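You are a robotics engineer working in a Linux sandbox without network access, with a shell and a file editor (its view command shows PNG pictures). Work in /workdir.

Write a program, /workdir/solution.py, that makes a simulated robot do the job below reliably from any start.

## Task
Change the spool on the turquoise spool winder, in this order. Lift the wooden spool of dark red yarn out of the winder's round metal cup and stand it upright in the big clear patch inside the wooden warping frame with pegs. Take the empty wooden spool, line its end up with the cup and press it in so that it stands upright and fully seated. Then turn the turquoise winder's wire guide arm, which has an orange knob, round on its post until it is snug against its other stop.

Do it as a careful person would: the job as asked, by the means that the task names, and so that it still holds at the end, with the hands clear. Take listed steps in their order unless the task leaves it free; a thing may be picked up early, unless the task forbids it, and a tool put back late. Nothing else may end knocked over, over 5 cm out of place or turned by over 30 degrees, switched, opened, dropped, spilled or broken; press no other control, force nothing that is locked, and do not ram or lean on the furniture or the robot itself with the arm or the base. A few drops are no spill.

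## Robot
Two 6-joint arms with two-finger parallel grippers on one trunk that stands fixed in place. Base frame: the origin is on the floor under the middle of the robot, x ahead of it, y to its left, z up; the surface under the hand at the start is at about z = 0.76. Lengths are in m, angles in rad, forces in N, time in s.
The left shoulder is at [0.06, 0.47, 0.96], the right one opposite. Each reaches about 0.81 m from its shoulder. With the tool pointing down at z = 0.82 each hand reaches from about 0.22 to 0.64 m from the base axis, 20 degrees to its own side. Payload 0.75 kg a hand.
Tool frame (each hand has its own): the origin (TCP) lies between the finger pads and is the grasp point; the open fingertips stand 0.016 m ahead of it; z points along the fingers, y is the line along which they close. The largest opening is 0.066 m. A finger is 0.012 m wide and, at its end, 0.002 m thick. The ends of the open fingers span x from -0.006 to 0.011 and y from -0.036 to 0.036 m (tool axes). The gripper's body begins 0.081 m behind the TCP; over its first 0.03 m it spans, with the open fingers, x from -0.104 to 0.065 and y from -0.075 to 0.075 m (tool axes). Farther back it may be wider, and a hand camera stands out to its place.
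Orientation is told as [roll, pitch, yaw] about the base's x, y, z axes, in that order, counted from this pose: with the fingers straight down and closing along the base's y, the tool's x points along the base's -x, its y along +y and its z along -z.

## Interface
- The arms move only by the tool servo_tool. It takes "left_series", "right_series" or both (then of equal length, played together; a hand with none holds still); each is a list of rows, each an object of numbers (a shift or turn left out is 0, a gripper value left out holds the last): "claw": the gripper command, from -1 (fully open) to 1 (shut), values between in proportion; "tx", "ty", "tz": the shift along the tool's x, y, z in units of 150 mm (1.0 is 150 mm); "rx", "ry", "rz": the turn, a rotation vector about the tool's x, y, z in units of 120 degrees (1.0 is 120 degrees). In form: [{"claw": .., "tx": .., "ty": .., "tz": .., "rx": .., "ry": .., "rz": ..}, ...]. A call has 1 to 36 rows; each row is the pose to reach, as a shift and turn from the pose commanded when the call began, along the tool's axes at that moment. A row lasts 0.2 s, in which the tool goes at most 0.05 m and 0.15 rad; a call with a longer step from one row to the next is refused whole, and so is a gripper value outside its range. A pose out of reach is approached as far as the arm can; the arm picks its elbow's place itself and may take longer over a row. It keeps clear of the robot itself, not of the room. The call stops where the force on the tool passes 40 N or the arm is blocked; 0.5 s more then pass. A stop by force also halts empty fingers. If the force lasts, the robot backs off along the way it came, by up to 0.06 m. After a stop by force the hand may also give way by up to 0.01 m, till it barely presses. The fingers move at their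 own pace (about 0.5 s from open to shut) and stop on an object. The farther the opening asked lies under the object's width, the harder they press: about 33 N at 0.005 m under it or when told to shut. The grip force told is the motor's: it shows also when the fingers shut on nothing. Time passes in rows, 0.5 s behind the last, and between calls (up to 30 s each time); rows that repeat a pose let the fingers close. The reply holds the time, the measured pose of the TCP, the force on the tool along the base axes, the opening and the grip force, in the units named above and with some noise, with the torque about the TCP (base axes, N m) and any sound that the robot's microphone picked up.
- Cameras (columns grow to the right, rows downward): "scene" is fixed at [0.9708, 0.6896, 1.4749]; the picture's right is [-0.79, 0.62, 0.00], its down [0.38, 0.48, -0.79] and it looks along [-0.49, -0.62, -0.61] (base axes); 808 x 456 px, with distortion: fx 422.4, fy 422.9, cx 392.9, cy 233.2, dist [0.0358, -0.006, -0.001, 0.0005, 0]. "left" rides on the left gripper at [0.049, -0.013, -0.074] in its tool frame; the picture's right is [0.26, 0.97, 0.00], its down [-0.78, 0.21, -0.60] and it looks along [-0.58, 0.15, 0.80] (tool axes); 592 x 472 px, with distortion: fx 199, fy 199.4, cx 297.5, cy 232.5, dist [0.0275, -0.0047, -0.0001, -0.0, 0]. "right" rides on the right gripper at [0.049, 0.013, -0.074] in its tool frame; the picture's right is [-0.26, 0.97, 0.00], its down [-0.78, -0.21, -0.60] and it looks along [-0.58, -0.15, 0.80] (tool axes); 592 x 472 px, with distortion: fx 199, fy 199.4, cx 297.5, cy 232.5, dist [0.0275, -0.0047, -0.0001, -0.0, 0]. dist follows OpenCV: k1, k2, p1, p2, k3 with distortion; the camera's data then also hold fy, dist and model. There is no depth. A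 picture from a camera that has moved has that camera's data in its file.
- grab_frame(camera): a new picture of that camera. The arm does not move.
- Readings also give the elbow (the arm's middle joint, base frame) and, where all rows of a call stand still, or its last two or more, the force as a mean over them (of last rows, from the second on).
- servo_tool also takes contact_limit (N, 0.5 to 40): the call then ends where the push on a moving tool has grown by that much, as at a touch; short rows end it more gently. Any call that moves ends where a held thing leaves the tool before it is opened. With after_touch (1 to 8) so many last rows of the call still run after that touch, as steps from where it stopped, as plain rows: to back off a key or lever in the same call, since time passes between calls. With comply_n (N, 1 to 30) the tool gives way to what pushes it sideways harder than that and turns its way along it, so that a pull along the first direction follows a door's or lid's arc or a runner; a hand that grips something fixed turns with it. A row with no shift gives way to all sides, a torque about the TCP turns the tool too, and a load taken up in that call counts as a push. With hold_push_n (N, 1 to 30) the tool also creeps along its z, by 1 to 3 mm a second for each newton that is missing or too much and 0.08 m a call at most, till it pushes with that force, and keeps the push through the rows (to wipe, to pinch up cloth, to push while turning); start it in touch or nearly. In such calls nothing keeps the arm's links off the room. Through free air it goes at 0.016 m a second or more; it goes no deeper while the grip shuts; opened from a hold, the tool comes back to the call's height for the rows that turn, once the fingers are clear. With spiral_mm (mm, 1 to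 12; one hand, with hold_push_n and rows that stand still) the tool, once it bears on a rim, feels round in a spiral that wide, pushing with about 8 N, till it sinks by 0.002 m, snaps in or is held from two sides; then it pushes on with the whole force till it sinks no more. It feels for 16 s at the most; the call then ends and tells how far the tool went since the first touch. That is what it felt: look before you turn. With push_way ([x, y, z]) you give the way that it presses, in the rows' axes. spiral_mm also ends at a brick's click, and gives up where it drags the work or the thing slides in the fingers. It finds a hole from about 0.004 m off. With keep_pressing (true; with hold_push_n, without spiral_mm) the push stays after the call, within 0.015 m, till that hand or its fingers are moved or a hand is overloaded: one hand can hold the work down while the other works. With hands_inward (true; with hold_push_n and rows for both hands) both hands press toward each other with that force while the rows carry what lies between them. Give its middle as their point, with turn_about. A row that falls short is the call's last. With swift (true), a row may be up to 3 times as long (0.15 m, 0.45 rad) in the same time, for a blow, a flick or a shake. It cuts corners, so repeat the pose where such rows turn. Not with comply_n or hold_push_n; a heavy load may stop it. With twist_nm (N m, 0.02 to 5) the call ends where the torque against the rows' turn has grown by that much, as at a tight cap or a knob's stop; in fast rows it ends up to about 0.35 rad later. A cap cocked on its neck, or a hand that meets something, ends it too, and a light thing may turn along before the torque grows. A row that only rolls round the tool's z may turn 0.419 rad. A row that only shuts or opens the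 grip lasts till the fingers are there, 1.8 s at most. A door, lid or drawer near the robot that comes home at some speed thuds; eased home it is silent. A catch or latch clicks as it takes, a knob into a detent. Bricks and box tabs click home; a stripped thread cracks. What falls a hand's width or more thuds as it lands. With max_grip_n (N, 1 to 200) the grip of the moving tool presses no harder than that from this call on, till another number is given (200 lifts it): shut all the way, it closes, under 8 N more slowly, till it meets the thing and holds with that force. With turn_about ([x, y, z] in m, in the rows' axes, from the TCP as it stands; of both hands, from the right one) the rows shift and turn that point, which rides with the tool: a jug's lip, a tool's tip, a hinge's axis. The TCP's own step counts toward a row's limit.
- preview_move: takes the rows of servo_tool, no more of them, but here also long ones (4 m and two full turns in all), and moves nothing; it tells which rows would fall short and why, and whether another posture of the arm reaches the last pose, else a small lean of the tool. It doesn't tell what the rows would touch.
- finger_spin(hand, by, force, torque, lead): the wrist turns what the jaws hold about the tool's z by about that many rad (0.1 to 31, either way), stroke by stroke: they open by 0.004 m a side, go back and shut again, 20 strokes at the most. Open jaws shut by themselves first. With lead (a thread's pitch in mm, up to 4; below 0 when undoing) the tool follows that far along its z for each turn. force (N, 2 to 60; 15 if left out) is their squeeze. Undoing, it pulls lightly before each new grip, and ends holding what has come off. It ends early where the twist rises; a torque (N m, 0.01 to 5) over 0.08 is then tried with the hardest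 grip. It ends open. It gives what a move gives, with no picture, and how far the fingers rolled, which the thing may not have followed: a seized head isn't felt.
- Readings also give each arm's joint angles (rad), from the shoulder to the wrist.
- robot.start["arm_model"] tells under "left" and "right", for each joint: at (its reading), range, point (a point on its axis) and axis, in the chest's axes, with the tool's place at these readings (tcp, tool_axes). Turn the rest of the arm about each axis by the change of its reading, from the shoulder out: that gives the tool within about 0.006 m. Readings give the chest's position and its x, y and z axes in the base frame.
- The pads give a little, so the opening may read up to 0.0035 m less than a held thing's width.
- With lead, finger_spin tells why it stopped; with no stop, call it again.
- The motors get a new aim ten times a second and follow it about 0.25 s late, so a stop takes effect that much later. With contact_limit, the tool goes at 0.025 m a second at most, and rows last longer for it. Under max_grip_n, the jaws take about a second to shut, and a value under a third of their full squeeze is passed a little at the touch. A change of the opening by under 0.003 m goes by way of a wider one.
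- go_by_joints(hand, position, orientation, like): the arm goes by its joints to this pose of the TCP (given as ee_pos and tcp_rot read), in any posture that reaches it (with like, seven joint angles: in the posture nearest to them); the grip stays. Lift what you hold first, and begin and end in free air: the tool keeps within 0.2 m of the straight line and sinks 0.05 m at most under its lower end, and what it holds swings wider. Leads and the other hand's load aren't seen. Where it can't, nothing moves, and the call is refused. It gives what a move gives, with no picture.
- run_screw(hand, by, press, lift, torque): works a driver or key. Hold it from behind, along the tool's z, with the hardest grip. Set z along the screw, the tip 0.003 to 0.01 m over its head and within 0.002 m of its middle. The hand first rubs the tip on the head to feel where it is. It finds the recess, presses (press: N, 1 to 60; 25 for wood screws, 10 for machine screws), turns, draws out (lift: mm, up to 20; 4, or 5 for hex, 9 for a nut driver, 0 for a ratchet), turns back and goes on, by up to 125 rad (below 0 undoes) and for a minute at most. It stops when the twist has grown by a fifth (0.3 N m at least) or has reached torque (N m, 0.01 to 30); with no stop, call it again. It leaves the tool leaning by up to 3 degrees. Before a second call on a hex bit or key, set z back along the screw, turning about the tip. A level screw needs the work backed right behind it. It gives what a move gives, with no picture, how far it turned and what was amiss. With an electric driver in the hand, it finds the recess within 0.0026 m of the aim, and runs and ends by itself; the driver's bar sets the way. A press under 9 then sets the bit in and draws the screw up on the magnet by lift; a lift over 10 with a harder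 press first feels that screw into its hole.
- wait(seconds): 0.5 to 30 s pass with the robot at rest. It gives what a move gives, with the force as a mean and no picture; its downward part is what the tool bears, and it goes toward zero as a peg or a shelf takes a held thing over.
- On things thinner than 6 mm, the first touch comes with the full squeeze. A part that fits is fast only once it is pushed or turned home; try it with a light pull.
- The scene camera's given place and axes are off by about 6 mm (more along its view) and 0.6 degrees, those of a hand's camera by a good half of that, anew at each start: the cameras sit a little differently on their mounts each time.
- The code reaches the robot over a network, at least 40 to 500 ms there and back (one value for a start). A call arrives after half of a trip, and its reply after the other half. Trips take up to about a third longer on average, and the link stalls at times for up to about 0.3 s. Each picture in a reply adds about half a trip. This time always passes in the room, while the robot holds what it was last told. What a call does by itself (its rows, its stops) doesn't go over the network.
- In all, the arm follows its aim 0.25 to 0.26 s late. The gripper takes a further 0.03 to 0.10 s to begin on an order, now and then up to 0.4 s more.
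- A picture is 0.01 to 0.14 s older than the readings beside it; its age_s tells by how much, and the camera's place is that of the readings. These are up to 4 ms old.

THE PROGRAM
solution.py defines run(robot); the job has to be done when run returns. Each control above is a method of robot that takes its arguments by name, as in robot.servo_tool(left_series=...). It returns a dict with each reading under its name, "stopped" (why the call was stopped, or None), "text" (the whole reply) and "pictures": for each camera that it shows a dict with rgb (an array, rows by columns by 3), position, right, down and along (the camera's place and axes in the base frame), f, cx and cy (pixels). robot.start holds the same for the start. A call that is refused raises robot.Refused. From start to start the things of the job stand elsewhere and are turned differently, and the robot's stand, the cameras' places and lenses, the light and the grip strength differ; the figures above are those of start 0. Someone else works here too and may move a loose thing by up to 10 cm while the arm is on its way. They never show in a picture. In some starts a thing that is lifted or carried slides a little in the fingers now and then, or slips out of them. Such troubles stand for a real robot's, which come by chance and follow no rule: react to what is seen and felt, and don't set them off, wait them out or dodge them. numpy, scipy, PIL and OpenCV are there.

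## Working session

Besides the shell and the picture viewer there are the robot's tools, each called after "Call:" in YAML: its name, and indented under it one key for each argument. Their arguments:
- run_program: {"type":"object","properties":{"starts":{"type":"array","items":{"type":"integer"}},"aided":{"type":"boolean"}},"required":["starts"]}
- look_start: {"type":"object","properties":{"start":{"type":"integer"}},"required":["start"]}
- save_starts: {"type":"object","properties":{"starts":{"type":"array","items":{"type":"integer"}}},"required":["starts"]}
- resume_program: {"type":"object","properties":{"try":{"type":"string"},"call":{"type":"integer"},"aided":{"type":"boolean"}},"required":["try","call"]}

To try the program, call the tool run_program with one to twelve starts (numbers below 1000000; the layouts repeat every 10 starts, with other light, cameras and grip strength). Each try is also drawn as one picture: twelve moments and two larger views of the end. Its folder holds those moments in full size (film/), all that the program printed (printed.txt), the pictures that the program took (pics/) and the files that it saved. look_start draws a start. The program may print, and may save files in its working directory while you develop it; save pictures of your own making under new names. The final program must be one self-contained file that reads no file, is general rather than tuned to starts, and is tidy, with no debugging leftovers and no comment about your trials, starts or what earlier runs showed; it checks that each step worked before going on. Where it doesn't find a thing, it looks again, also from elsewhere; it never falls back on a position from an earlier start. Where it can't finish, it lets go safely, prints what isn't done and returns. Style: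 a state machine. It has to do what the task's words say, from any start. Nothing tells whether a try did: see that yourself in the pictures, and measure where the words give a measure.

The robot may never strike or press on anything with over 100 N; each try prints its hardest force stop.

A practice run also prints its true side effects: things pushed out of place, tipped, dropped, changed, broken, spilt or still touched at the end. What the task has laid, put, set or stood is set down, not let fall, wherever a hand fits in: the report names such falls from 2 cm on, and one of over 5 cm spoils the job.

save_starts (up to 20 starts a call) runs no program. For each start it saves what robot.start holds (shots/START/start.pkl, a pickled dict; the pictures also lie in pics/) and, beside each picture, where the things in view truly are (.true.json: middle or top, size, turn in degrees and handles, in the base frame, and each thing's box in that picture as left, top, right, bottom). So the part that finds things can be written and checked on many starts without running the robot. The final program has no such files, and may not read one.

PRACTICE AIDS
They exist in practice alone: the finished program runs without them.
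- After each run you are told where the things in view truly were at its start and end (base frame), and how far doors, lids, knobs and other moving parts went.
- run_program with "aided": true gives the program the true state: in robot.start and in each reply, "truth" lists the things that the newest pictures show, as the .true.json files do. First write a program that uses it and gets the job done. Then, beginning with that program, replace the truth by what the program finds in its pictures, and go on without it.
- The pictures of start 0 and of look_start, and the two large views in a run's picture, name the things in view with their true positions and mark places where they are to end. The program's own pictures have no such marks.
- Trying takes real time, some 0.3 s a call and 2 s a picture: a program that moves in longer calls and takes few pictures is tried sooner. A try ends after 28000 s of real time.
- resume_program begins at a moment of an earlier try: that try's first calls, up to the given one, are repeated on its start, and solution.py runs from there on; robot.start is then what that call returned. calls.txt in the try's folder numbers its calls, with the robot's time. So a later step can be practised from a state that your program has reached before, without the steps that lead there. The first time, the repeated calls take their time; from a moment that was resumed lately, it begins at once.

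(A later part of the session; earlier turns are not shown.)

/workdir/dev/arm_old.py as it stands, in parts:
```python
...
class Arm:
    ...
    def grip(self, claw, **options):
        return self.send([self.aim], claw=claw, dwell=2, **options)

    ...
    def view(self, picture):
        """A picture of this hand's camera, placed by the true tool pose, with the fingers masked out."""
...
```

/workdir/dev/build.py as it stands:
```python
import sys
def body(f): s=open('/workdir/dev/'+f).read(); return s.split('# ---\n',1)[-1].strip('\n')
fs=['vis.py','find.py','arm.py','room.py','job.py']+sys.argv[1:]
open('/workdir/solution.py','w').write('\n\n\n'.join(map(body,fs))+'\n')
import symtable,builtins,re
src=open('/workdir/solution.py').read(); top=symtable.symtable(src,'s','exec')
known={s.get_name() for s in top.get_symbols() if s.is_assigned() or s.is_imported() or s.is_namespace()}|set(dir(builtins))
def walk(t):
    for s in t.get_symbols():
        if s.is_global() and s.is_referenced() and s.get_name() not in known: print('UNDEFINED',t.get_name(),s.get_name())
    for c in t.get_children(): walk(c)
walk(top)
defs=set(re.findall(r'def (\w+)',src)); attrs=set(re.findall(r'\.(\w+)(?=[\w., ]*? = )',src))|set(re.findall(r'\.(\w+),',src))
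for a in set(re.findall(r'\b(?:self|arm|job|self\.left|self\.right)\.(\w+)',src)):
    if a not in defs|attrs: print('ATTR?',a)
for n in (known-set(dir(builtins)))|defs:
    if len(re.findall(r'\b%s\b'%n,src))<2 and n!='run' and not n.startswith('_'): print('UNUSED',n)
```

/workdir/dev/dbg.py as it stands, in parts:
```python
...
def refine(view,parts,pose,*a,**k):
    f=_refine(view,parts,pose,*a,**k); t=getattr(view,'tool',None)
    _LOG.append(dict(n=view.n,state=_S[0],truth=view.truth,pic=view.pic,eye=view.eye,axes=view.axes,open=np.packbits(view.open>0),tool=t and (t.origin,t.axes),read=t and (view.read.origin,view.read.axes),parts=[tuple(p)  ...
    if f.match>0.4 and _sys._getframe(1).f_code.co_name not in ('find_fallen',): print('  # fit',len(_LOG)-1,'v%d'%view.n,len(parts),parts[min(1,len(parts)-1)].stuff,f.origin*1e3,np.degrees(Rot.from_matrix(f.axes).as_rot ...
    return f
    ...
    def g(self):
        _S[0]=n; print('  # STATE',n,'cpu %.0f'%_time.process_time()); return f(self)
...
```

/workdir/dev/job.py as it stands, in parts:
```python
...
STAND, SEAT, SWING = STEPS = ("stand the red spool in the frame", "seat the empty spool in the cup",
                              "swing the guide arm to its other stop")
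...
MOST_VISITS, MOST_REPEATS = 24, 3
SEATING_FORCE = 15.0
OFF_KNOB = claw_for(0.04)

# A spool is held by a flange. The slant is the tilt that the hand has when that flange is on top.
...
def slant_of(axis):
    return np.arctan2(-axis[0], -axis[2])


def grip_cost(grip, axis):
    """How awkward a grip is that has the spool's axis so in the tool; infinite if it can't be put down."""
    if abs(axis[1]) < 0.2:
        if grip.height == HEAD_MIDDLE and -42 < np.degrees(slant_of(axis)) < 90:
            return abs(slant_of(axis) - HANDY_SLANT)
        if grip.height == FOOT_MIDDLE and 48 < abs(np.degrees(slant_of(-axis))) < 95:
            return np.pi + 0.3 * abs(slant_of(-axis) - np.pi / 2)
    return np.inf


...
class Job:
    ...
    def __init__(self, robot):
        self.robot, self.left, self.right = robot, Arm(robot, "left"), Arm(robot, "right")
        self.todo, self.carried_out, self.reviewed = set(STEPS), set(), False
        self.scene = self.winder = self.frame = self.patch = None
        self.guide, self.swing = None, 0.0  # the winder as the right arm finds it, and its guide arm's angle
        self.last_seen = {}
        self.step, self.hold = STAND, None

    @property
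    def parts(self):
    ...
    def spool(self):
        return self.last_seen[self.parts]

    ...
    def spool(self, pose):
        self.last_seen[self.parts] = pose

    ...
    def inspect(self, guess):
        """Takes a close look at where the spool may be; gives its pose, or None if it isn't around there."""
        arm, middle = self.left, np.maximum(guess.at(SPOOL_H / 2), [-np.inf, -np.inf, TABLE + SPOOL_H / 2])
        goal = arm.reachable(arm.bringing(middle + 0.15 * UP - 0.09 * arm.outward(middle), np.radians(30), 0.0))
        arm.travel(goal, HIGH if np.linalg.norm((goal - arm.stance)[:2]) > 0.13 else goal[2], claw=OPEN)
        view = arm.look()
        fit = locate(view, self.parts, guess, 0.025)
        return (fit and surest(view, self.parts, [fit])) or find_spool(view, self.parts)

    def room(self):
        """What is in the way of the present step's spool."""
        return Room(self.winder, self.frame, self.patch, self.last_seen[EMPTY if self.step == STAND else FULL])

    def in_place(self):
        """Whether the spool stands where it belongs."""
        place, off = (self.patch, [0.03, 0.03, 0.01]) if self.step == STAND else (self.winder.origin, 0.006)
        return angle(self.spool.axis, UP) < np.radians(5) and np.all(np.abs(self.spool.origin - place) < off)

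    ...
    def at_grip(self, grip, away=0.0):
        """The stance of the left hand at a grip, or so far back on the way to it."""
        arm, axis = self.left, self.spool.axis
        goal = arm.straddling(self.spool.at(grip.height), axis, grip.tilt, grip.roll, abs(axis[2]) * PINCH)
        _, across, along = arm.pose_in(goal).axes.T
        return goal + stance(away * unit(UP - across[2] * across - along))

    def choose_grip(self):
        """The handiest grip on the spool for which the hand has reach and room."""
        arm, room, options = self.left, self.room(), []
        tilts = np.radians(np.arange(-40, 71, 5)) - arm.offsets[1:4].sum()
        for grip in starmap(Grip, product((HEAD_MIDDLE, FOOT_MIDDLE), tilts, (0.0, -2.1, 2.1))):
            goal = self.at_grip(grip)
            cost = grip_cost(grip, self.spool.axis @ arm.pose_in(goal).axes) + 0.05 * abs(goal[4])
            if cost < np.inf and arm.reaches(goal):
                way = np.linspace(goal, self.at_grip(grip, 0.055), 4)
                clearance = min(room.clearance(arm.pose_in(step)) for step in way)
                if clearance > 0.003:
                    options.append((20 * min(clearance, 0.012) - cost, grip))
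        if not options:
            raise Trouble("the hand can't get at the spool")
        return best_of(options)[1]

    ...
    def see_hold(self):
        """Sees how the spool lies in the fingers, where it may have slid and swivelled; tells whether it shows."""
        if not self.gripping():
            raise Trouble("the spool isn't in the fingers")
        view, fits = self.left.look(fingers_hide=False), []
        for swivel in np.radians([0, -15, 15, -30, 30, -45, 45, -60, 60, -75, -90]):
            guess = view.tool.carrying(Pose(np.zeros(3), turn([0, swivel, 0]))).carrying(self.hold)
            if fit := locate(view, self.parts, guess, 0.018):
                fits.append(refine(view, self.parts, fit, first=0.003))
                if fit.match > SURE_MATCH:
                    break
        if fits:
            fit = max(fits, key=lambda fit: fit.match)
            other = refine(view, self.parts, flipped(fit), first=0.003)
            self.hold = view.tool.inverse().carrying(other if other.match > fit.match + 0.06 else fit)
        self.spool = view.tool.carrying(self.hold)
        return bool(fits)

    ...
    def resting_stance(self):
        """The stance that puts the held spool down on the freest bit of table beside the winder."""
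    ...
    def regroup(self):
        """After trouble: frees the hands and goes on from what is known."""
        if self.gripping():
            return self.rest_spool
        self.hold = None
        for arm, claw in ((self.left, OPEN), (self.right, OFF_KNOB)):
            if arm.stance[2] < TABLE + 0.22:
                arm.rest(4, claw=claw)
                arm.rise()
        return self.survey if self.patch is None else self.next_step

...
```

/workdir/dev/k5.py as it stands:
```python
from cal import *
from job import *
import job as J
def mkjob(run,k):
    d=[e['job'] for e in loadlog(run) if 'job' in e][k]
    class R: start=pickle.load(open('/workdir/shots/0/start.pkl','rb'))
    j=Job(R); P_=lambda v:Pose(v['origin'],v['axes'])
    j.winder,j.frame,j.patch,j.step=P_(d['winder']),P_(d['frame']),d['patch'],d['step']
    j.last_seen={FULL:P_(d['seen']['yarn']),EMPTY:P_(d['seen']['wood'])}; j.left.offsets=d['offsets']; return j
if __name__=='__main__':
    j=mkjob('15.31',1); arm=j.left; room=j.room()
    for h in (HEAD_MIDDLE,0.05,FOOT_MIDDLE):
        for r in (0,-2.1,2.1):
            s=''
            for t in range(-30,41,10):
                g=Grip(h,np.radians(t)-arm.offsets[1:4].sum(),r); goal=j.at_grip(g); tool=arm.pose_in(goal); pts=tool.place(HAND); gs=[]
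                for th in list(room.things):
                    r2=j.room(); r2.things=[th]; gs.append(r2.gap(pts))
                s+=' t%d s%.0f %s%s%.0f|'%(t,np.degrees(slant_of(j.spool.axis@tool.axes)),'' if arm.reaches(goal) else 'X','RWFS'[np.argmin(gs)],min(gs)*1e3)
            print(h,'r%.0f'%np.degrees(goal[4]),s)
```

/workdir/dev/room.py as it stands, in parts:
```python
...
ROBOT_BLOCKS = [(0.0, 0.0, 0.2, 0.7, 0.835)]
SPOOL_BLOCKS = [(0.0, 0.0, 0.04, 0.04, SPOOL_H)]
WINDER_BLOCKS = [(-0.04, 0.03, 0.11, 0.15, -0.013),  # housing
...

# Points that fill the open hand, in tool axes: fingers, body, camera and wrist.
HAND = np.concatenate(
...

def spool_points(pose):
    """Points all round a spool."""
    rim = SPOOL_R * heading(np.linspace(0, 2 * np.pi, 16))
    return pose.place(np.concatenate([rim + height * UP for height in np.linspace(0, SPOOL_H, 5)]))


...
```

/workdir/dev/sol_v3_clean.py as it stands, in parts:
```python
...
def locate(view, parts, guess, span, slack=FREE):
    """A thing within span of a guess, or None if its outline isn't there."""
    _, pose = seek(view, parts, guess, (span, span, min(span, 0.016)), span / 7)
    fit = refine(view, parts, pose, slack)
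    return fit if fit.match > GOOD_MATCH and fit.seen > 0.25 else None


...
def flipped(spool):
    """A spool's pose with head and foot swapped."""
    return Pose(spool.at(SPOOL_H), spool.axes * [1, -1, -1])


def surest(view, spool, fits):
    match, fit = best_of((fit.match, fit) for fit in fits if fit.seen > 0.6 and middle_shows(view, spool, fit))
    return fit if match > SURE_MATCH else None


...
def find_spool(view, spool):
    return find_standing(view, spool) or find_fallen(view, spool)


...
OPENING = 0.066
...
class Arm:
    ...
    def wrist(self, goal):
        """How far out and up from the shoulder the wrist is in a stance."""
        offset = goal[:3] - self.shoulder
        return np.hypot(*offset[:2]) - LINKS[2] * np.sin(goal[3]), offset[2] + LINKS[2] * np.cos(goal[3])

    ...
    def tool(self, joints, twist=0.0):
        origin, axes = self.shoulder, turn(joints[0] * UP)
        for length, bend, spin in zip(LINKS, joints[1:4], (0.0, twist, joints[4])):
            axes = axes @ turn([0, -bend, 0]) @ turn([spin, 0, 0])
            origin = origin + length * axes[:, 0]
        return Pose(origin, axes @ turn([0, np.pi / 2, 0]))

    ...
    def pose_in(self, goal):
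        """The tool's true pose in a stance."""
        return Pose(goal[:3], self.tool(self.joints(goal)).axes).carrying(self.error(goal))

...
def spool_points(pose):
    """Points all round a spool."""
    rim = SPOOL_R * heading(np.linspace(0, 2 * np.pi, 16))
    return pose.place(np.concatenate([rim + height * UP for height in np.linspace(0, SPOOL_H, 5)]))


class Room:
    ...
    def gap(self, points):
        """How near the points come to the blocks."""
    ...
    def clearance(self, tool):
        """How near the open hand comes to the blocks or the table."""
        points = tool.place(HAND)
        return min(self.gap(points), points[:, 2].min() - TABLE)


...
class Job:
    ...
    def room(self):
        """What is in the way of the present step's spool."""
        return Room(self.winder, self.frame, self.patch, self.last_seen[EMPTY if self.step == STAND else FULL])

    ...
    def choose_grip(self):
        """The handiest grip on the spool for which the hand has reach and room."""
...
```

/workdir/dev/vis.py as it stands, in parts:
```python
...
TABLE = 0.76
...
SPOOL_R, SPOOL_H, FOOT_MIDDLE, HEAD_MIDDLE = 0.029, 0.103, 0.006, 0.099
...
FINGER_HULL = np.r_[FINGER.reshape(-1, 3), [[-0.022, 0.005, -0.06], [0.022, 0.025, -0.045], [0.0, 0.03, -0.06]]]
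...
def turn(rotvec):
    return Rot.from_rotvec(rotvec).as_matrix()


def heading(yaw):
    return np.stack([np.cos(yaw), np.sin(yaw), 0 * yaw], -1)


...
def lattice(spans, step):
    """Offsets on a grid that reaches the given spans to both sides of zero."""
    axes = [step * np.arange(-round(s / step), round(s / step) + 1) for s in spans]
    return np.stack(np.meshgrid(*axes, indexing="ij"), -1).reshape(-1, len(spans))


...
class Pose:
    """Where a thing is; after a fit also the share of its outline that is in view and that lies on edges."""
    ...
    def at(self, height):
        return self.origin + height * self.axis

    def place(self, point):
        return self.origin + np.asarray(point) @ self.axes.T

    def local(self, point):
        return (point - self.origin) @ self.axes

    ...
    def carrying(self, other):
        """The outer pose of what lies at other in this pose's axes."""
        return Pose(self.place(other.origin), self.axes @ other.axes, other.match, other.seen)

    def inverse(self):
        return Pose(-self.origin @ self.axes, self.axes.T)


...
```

View /tmp/z.png

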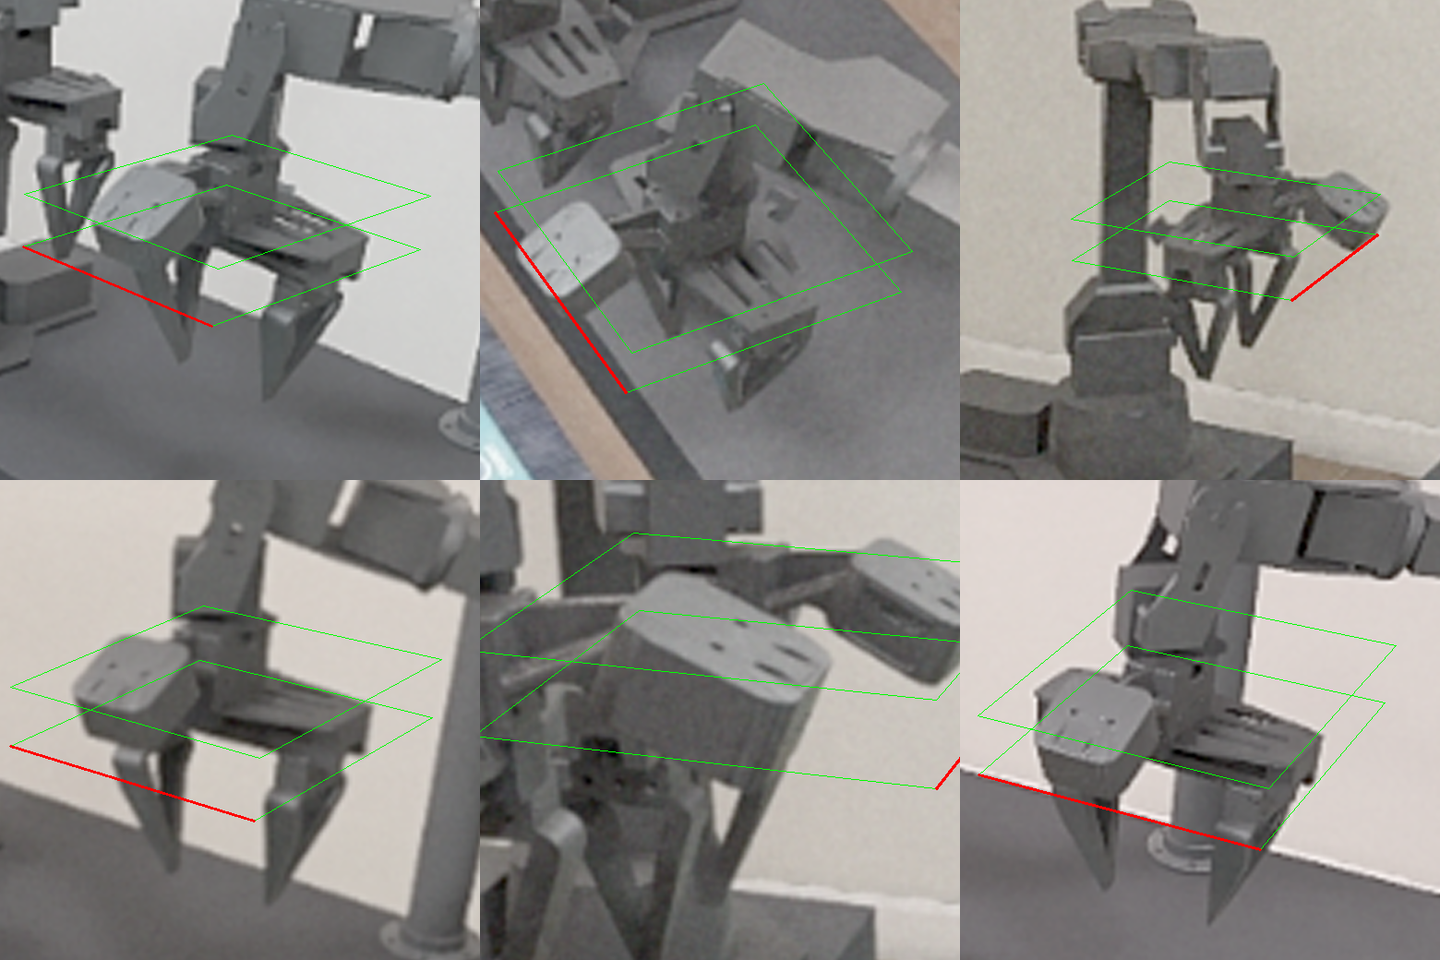

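```bash
cd /workdir/dev && export OMP_NUM_THREADS=1; python3 - <<'E'
s=open('room.py').read()
old=s[s.index("# Points that fill the open hand"):s.index("def spool_points")]
new='''# Points that fill the open hand, in tool axes: fingers, body, bracket, camera and wrist.
HAND = np.concatenate(
    [(np.linspace(FINGER_HULL[:, None], FINGER_HULL[None], 5).reshape(-1, 3) + [0, OPENING / 2, 0]) * [1, side, 1]
     for side in (-1, 1)]
    + [lattice((1, 1, 1), 0.25) * spans + middle for spans, middle in (((0.045, 0.075, 0.015), (0.02, 0.0, -0.096)),
                                                                       ((0.03, 0.025, 0.027), (-0.074, 0.0, -0.108)),
                                                                       ((0.01, 0.023, 0.005), (0.049, 0.0, -0.076)),
                                                                       ((0.03, 0.03, 0.06), (0.0, 0.0, -0.18)))])


'''
s=s.replace(old,new).replace("SPOOL_BLOCKS = [(0.0, 0.0, 0.04, 0.04, SPOOL_H)]","SPOOL_BLOCKS = [(0.0, 0.0, 0.035, 0.035, SPOOL_H)]")
open('room.py','w').write(s)

s=open('job.py').read()
s=s.replace('''        if grip.height == FOOT_MIDDLE and 48 < abs(np.degrees(slant_of(-axis))) < 95:
            return np.pi + 0.3 * abs(slant_of(-axis) - np.pi / 2)
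''','''        askew = np.degrees(np.arcsin(axis[2]))
        if {HEAD_MIDDLE: -42 < askew < 8, SPOOL_H / 2: abs(askew) < 22, FOOT_MIDDLE: -8 < askew < 42}[grip.height]:
            return np.pi + 0.3 * abs(axis[2])
''')
s=s.replace("product((HEAD_MIDDLE, FOOT_MIDDLE), tilts","product((HEAD_MIDDLE, SPOOL_H / 2, FOOT_MIDDLE), tilts")
open('job.py','w').write(s)
E
python3 k5.py; cat h4.py h3.py
```

```text
0.099 r-28  t-30 s-116 W-6| t-20 s-107 S-4| t-10 s-98 S-2| t0 s-89 S-5| t10 s-80 S-15| t20 s-71 S-22| t30 s-62 S-18| t40 s-53 S-24|
0.099 r-172  t-30 s121 W-3| t-20 s110 W11| t-10 s100 S9| t0 s89 S5| t10 s79 S-8| t20 s68 S-16| t30 s58 S-18| t40 s48 S-22|
0.099 r152  t-30 s116 W-12| t-20 s107 S3| t-10 s98 S-4| t0 s89 S-11| t10 s80 S-18| t20 s71 S-25| t30 s62 S-25| t40 s53 S-26|
0.05 r-25  t-30 s-117 W-11| t-20 s-108 W-1| t-10 s-98 W3| t0 s-89 S-4| t10 s-80 S-14| t20 s-71 S-24| t30 s-62 S-31| t40 s-53 S-33|
0.05 r-172  t-30 s120 W-16| t-20 s110 W-5| t-10 s100 W3| t0 s89 S5| t10 s79 S-14| t20 s68 S-27| t30 s58 S-33| t40 s48 S-33|
0.05 r155  t-30 s117 W-16| t-20 s108 W-12| t-10 s98 W-6| t0 s89 W2| t10 s80 S-14| t20 s71 S-27| t30 s62 S-34| t40 s53 S-34|
0.006 r-23  t-30 s-117 XF-16| t-20 s-108 W-9| t-10 s-99 W-5| t0 s-89 W-2| t10 s-80 W1| t20 s-70 S3| t30 s-61 S-9| t40 s-52 S-18|
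0.006 r-172  t-30 s120 XW-19| t-20 s110 W-14| t-10 s100 W-10| t0 s89 W-7| t10 s79 S-14| t20 s68 S-25| t30 s58 S-33| t40 s48 S-34|
0.006 r157  t-30 s117 XW-24| t-20 s108 W-19| t-10 s99 W-14| t0 s89 W-11| t10 s80 S-14| t20 s70 S-24| t30 s61 S-34| t40 s52 S-34|
from cal import *
items=[]; tags=[]
for run in ('10.7','11.7','11.9'):
    L=loadlog(run); last={}
    for i,e in enumerate(L):
        if e['tool'] and len(e['parts'])==8 and e['fit'][2]>0.6 or e['tool'] and len(e['parts'])==3 and e['fit'][2]>0.85: last[e['n']]=i
    for i in last.values():
        e=L[i]; sp=F if e['parts'][-2][3]=='yarn' else E; ns=(W if len(e['parts'])==8 else [])+sp; v=mkview(e)
        items.append([v,ns,refine(v,[P[a] for a in ns],Pose(*e['fit']))]); tags.append((run,i,len(ns)))
calibrate(items,fixed=['head','core','yarn','foot',('cup','r'),('cup','h'),('cup','b')]+[(a,f) for a in ('foot','cup') for f in 'xy']+[('run','y')]+[(a,'b') for a in ('run','zero','plate')],iters=12,win0=4)
print({a:np.round(np.array(P[a][:3]+P[a][4:])*1e3,2).tolist() for a in P}); print(tags)
w=[it for it in items if len(it[1])==8]
mont([draw(v,[([P[a] for a in ns],p)],(100,0,520,315),2) for v,ns,p in [w[i] for i in (3,4,5,6,7,13)]],'/tmp/z.png',3,520,390)
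from cal import *
sets={'10.7':(24,25,26,28,32,35,37,38,40,41),'11.7':(25,26,30,34,41,51,52,54,56,58,61),'11.9':(24,25,26,28,30,32,34,35,41,42,43,45,47,49,52)}
P['head']=Part(0.029,0.0955,0.103,'wood',rounding=0.0015); P['foot']=Part(0.029,0.0,0.015,'wood',rounding=0.0015)
P['core']=P['core']._replace(low=0.0145,high=0.097); P['yarn']=P['yarn']._replace(low=0.0145,high=0.097)
items=[]; tags=[]
for run,ids in sets.items():
    L=loadlog(run)
    for i in ids:
        e=L[i]; f=Pose(*e['fit']); ns=F if e['parts'][1][3]=='yarn' else E; v=mkview(e)
        ps=[P[a] for a in ns]
        c=[refine(v,ps,refine(v,ps,Pose(f.origin,turn(t*v.tool.axes[:,1])@f.axes))) for t in (-0.07,0,0.07)]
        f=max(c,key=lambda p:p.match); items.append([v,ns,f]); tags.append('%s:%d %s'%(run,i,e['state']))
calibrate(items,fixed=['cup','plate','run','zero','knob',('head','r'),('head','h')]+[(a,f) for a in ('foot','core','yarn','head') for f in 'xy']+[(a,f) for a in ('core','yarn') for f in 'lhb'],iters=12,win0=4)
print({a:round(P[a].rounding*1e3,2) for a in P}); print(tags)
print({a:np.round(np.array(P[a][:3])*1e3,2).tolist() for a in P})
mont([draw(v,[([P[a] for a in ns],p)],(170,0,450,280),2) for v,ns,p in [items[i] for i in (3,15,16,18,20,30,32,35)]],'/tmp/z.png',4,400,400)
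```

```bash
cd /workdir/dev && export OMP_NUM_THREADS=1; cat > k7.py <<'E'
from k5 import *
import time
j=mkjob(sys.argv[1],0); room=j.room(); rng=np.random.default_rng(0); L,Rr=j.left,j.right
im=np.full((900,1100,3),255,np.uint8); px=lambda p:(int((0.65-p[1])*1000),int((1.05-p[0])*1000))
for pose,blocks in room.things:
    for x,y,a,b,h in blocks: cv2.polylines(im,[np.array([px(pose.place([x+s*a,y+t*b,0])) for s,t in ((1,1),(1,-1),(-1,-1),(-1,1))])],True,(0,0,0),1)
n=0; t0=time.time(); cnt=Counter()
while n<160:
    mid=np.array([rng.uniform(0.23,0.85),rng.uniform(-0.3,0.5),TABLE+SPOOL_R]); yaw=rng.uniform(-np.pi,np.pi); axes=turn(np.pi/2*heading(yaw))
    l=j.winder.local(mid)
    if abs(l[0]+0.04)<0.09 and abs(l[1]-0.03)<0.13: mid[2]=j.winder.origin[2]-0.013+SPOOL_R
    p=Pose(mid-SPOOL_H/2*axes[:,2],axes)
    if room.gap(spool_points(p))<-0.002: continue
    n+=1; j.spool=p; col=(255,0,0)
    for arm,c in ((L,(0,170,0)),(Rr,(0,0,255))):
        j.left=j.hand=arm
        try:
            if j.choose_grip(): col=c; break
        except Trouble: pass
    cnt[col]+=1; cv2.line(im,px(p.at(0.03)),px(p.at(0.073)),col,2); cv2.circle(im,px(p.at(0.073)),3,col,-1)
print(cnt,(time.time()-t0)/n); cv2.imwrite('/tmp/z.png',im[...,::-1])
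E
python3 k7.py 15.30
```

```text
Still running in the background as job /tmp/bash_jobs.1000/3cd21cfbdffc (pid 3832).
```

View /tmp/z.png

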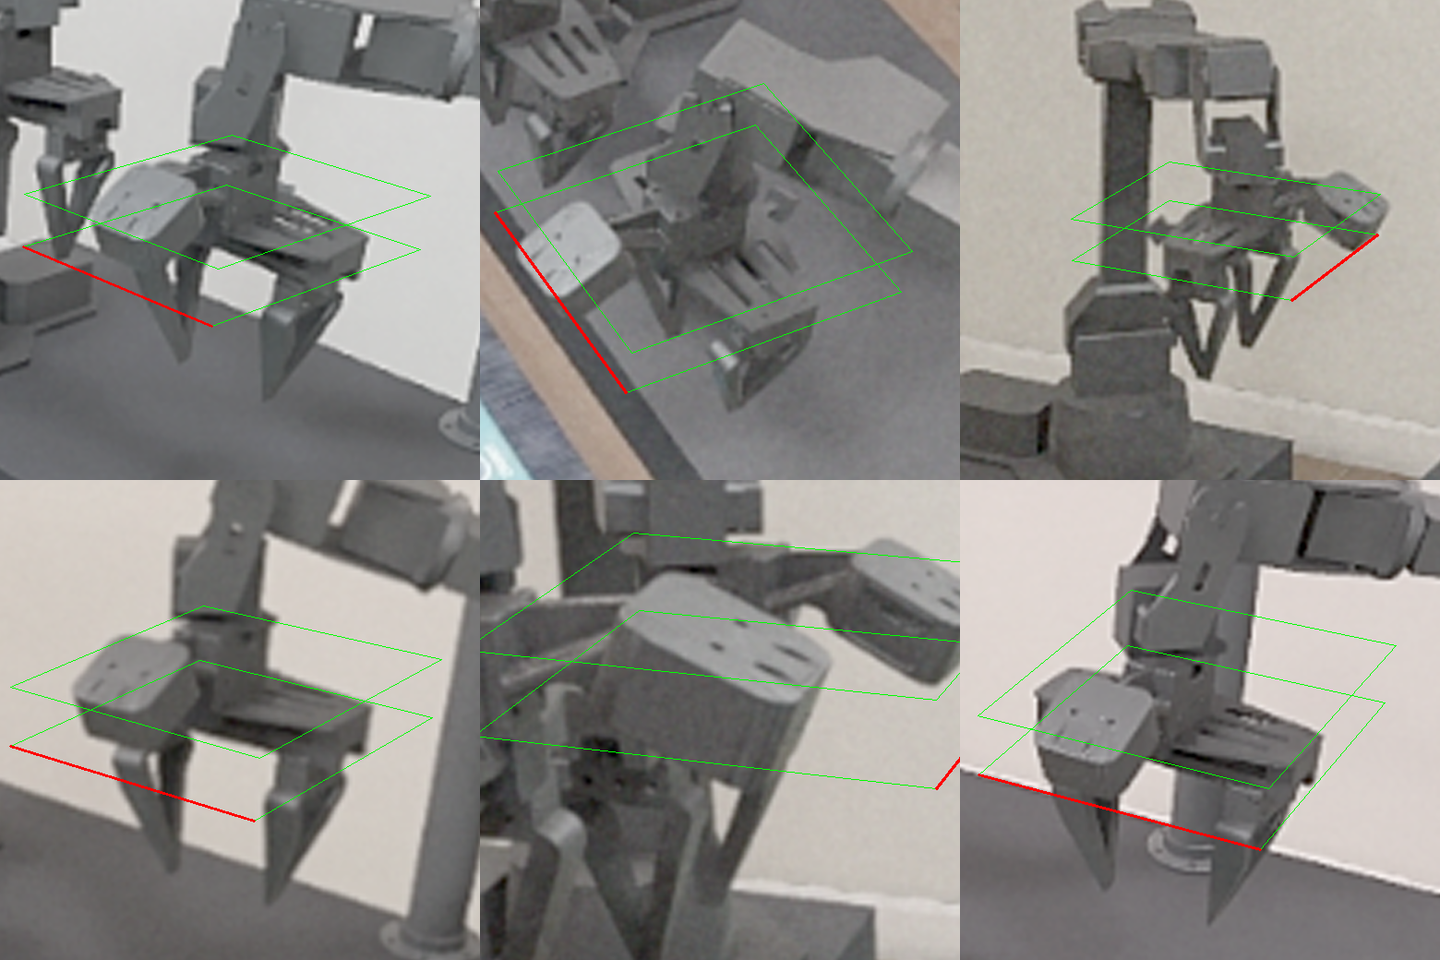

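```bash
cat /tmp/bash_jobs.1000/3cd21cfbdffc/stdout
```

```text
Counter({(0, 170, 0): 99, (0, 0, 255): 32, (255, 0, 0): 29}) 4.041351255774498
```

View /tmp/z.png

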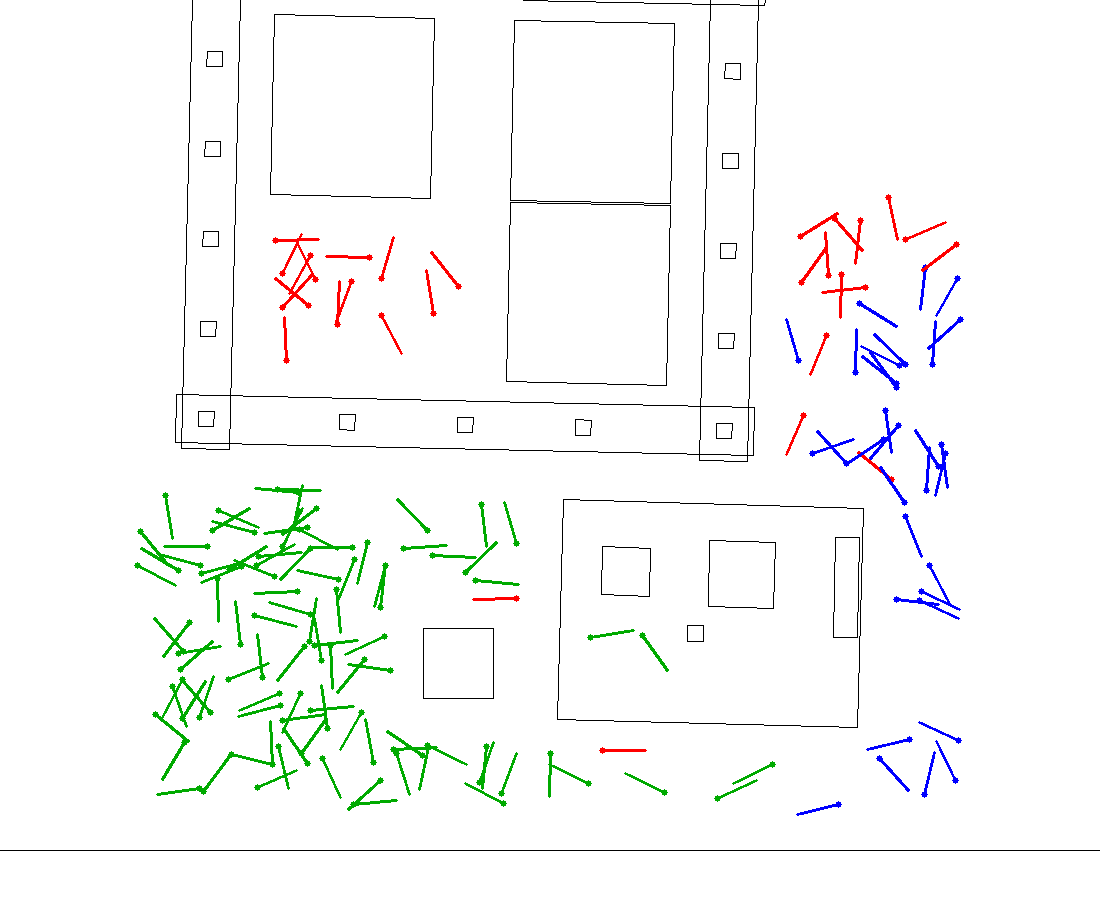

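```bash
cd /workdir/dev && export OMP_NUM_THREADS=1; python3 - <<'E'
s=open('job.py').read()
s=s.replace('''        self.step, self.hold = STAND, None
''','''        self.step, self.hold = STAND, None
        self.ends_known = 0.0  # how clearly the last looks have told the spool's head from its foot
''')
s=s.replace('''        fit = locate(view, self.parts, guess, 0.025)
        return (fit and surest(view, self.parts, [fit])) or find_spool(view, self.parts)
''','''        fit = locate(view, self.parts, guess, 0.025)
        fit = (fit and surest(view, self.parts, [fit])) or find_spool(view, self.parts)
        return fit and self.right_way_round(view, fit)

    def right_way_round(self, view, fit):
        """The fit or its flipped twin, whichever this look and the ones before it bear out."""
        fit, twin = (refine(view, self.parts, pose, first=0.003) for pose in (fit, flipped(fit)))
        lead = self.ends_known + fit.match - twin.match
        self.ends_known = min(abs(lead), 0.2)
        return fit if lead >= 0 else twin
''')
s=s.replace('''            fit = max(fits, key=lambda fit: fit.match)
            other = refine(view, self.parts, flipped(fit), first=0.003)
            self.hold = view.tool.inverse().carrying(other if other.match > fit.match + 0.06 else fit)
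''','''            self.hold = view.tool.inverse().carrying(self.right_way_round(view, max(fits, key=lambda fit: fit.match)))
''')
s=s.replace('''        self.ends_known = 0.0  # how''','''        self.ends_known = SURE_OF_ENDS  # how''').replace("min(abs(lead), 0.2)","min(abs(lead), SURE_OF_ENDS)")
s=s.replace('''SEATING_FORCE = 15.0
''','''SEATING_FORCE = 15.0
SURE_OF_ENDS = 0.2
''')
s=s.replace('''        self.hold = None
        for arm, claw in''','''        self.hold, self.ends_known = None, 0.0
        for arm, claw in''')
s=s.replace('''                if clearance > 0.003:
                    options.append((20 * min(clearance, 0.012) - cost, grip))
''','''                if clearance > 0.0:
                    options.append((np.interp(clearance, (0.0, 0.004, 0.012), (-5.0, -0.16, 0.0)) - cost, grip))
''')
open('job.py','w').write(s)
E
cat > k8.py <<'E'
from k5 import *
import time
for run,k in (('15.31',0),('15.31',1),('15.32',1),('15.32',2),('15.32',3),('15.32',4),('15.33',3)):
    j=mkjob(run,k); t0=time.time(); g=j.choose_grip(); s=j.at_grip(g); t=j.left.pose_in(s)
    print(run,k,g.height,np.degrees(s[3:]),'slant %.0f gap %.0f'%(np.degrees(slant_of(j.spool.axis@t.axes)),1e3*j.room().clearance(t)),'%.1fs'%(time.time()-t0),end=' ')
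    j.hold=t.inverse().carrying(j.spool); r=j.resting_stance(); print('rest',r*[1e3,1e3,1e3,57.3,57.3],j.left.pose_in(r).carrying(j.hold).axis)
E
python3 k8.py; python3 build.py dbg.py
```

```text
15.31 0 0.099 [48.8 -2.6] slant 49 gap 60 1.6s rest [446.4 395.6 851.1  47.4  -0.6] [0. 0. 1.]
15.31 1 0.0515 [-11.2 -18.6] slant -98 gap 4 3.2s rest [426.2 346.7 788.9  -9.3  17.7] [-0.8  0.6  0. ]
15.32 1 0.099 [ -1.3 155.8] slant 90 gap 5 3.3s rest [473.1 392.8 853.8  88.4  -1. ] [0. 0. 1.]
15.32 2 0.099 [  38.7 -159.8] slant 49 gap 13 3.6s rest [440.7 395.  854.9  47.5  -3.4] [0. 0. 1.]
15.32 3 0.099 [53.7 -2.8] slant 52 gap 72 3.4s rest [446.  394.5 850.7  50.7  -2.8] [0. 0. 1.]
15.32 4 0.099 [48.7 -2.7] slant 50 gap 21 4.0s rest [423.  319.1 850.6  48.7  -2.9] [0. 0. 1.]
15.33 3 0.099 [22.5 75.6] slant 54 gap 13 4.1s rest [413.5 226.2 863.8  56.1   1.8] [0. 0. 1.]
ATTR? _goal
```

Call:
run_program:
  starts: [103]
  aided: true

```text
start 103: the program ran to its end; ended at 199 s after 88 calls; force stops 0; side effects: none; picture: runs/017_start103/film.png
truly, at the start (base frame, m): full spool middle [0.43, -0.08, 0.887], turned -90.0 degrees; space inside the warping board top [0.7, 0.32, 0.76], turned -90.0 degrees; empty spool middle [0.385, 0.16, 0.811], turned 101.0 degrees; spool winder chuck top [0.43, -0.08, 0.836], turned -90.0 degrees; spool winder guide arm middle [0.405, -0.185, 0.89], turned to 0.0 degrees (shut 0.0, open 75.0); counter zero key middle [0.32, -0.055, 0.824], slid to -0.0 (shut 0.0, open 0.002); spool winder run key middle [0.32, -0.12, 0.824], slid to -0.0 (shut 0.0, open 0.002); spool winder chuck middle [0.43, -0.08, 0.835], turned to -0.0 degrees (shut 0.0, open 360.0); spool winder middle [0.39, -0.05, 0.808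], turned -90.0 degrees; taut yarn hank middle [0.576, 0.2, 0.813], turned -90.0 degrees; ball winder core middle [0.64, -0.58, 0.807], turned -90.0 degrees; ball winder crank middle [0.56, -1.02, 0.823], turned to 0.0 degrees (shut 0.0, open 360.0)
truly, at the end (base frame, m): full spool middle [0.711, 0.321, 0.812], turned -48.0 degrees; empty spool middle [0.431, -0.081, 0.887], turned 87.0 degrees; spool winder chuck top [0.43, -0.08, 0.836], turned -90.0 degrees; spool winder guide arm middle [0.386, -0.161, 0.89], turned to 75.0 degrees (shut 0.0, open 75.0); spool winder cord middle [0.429, -0.358, 0.769]; spool winder plug middle [0.573, -0.42, 0.78], turned -88.0 degrees
truly, parts that move: spool winder guide arm turns from 0 (shut) to 75 (open) degrees: 0 at the start, 0 to 75 on the way, 75 at the end; counter zero key slides from 0 (shut) to 2 (open) mm: -0 at the start, -0 to -0 on the way, -0 at the end; spool winder run key slides from 0 (shut) to 2 (open) mm: -0 at the start, -0 to -0 on the way, -0 at the end; spool winder chuck turns from 0 (shut) to 360 (open) degrees: -0 at the start, -0 to 2.9 on the way, 2.2 at the end; ball winder crank turns from 0 (shut) to 360 (open) degrees: 0 at the start, 0 to 0 on the way, 0 at the end
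Done.
```

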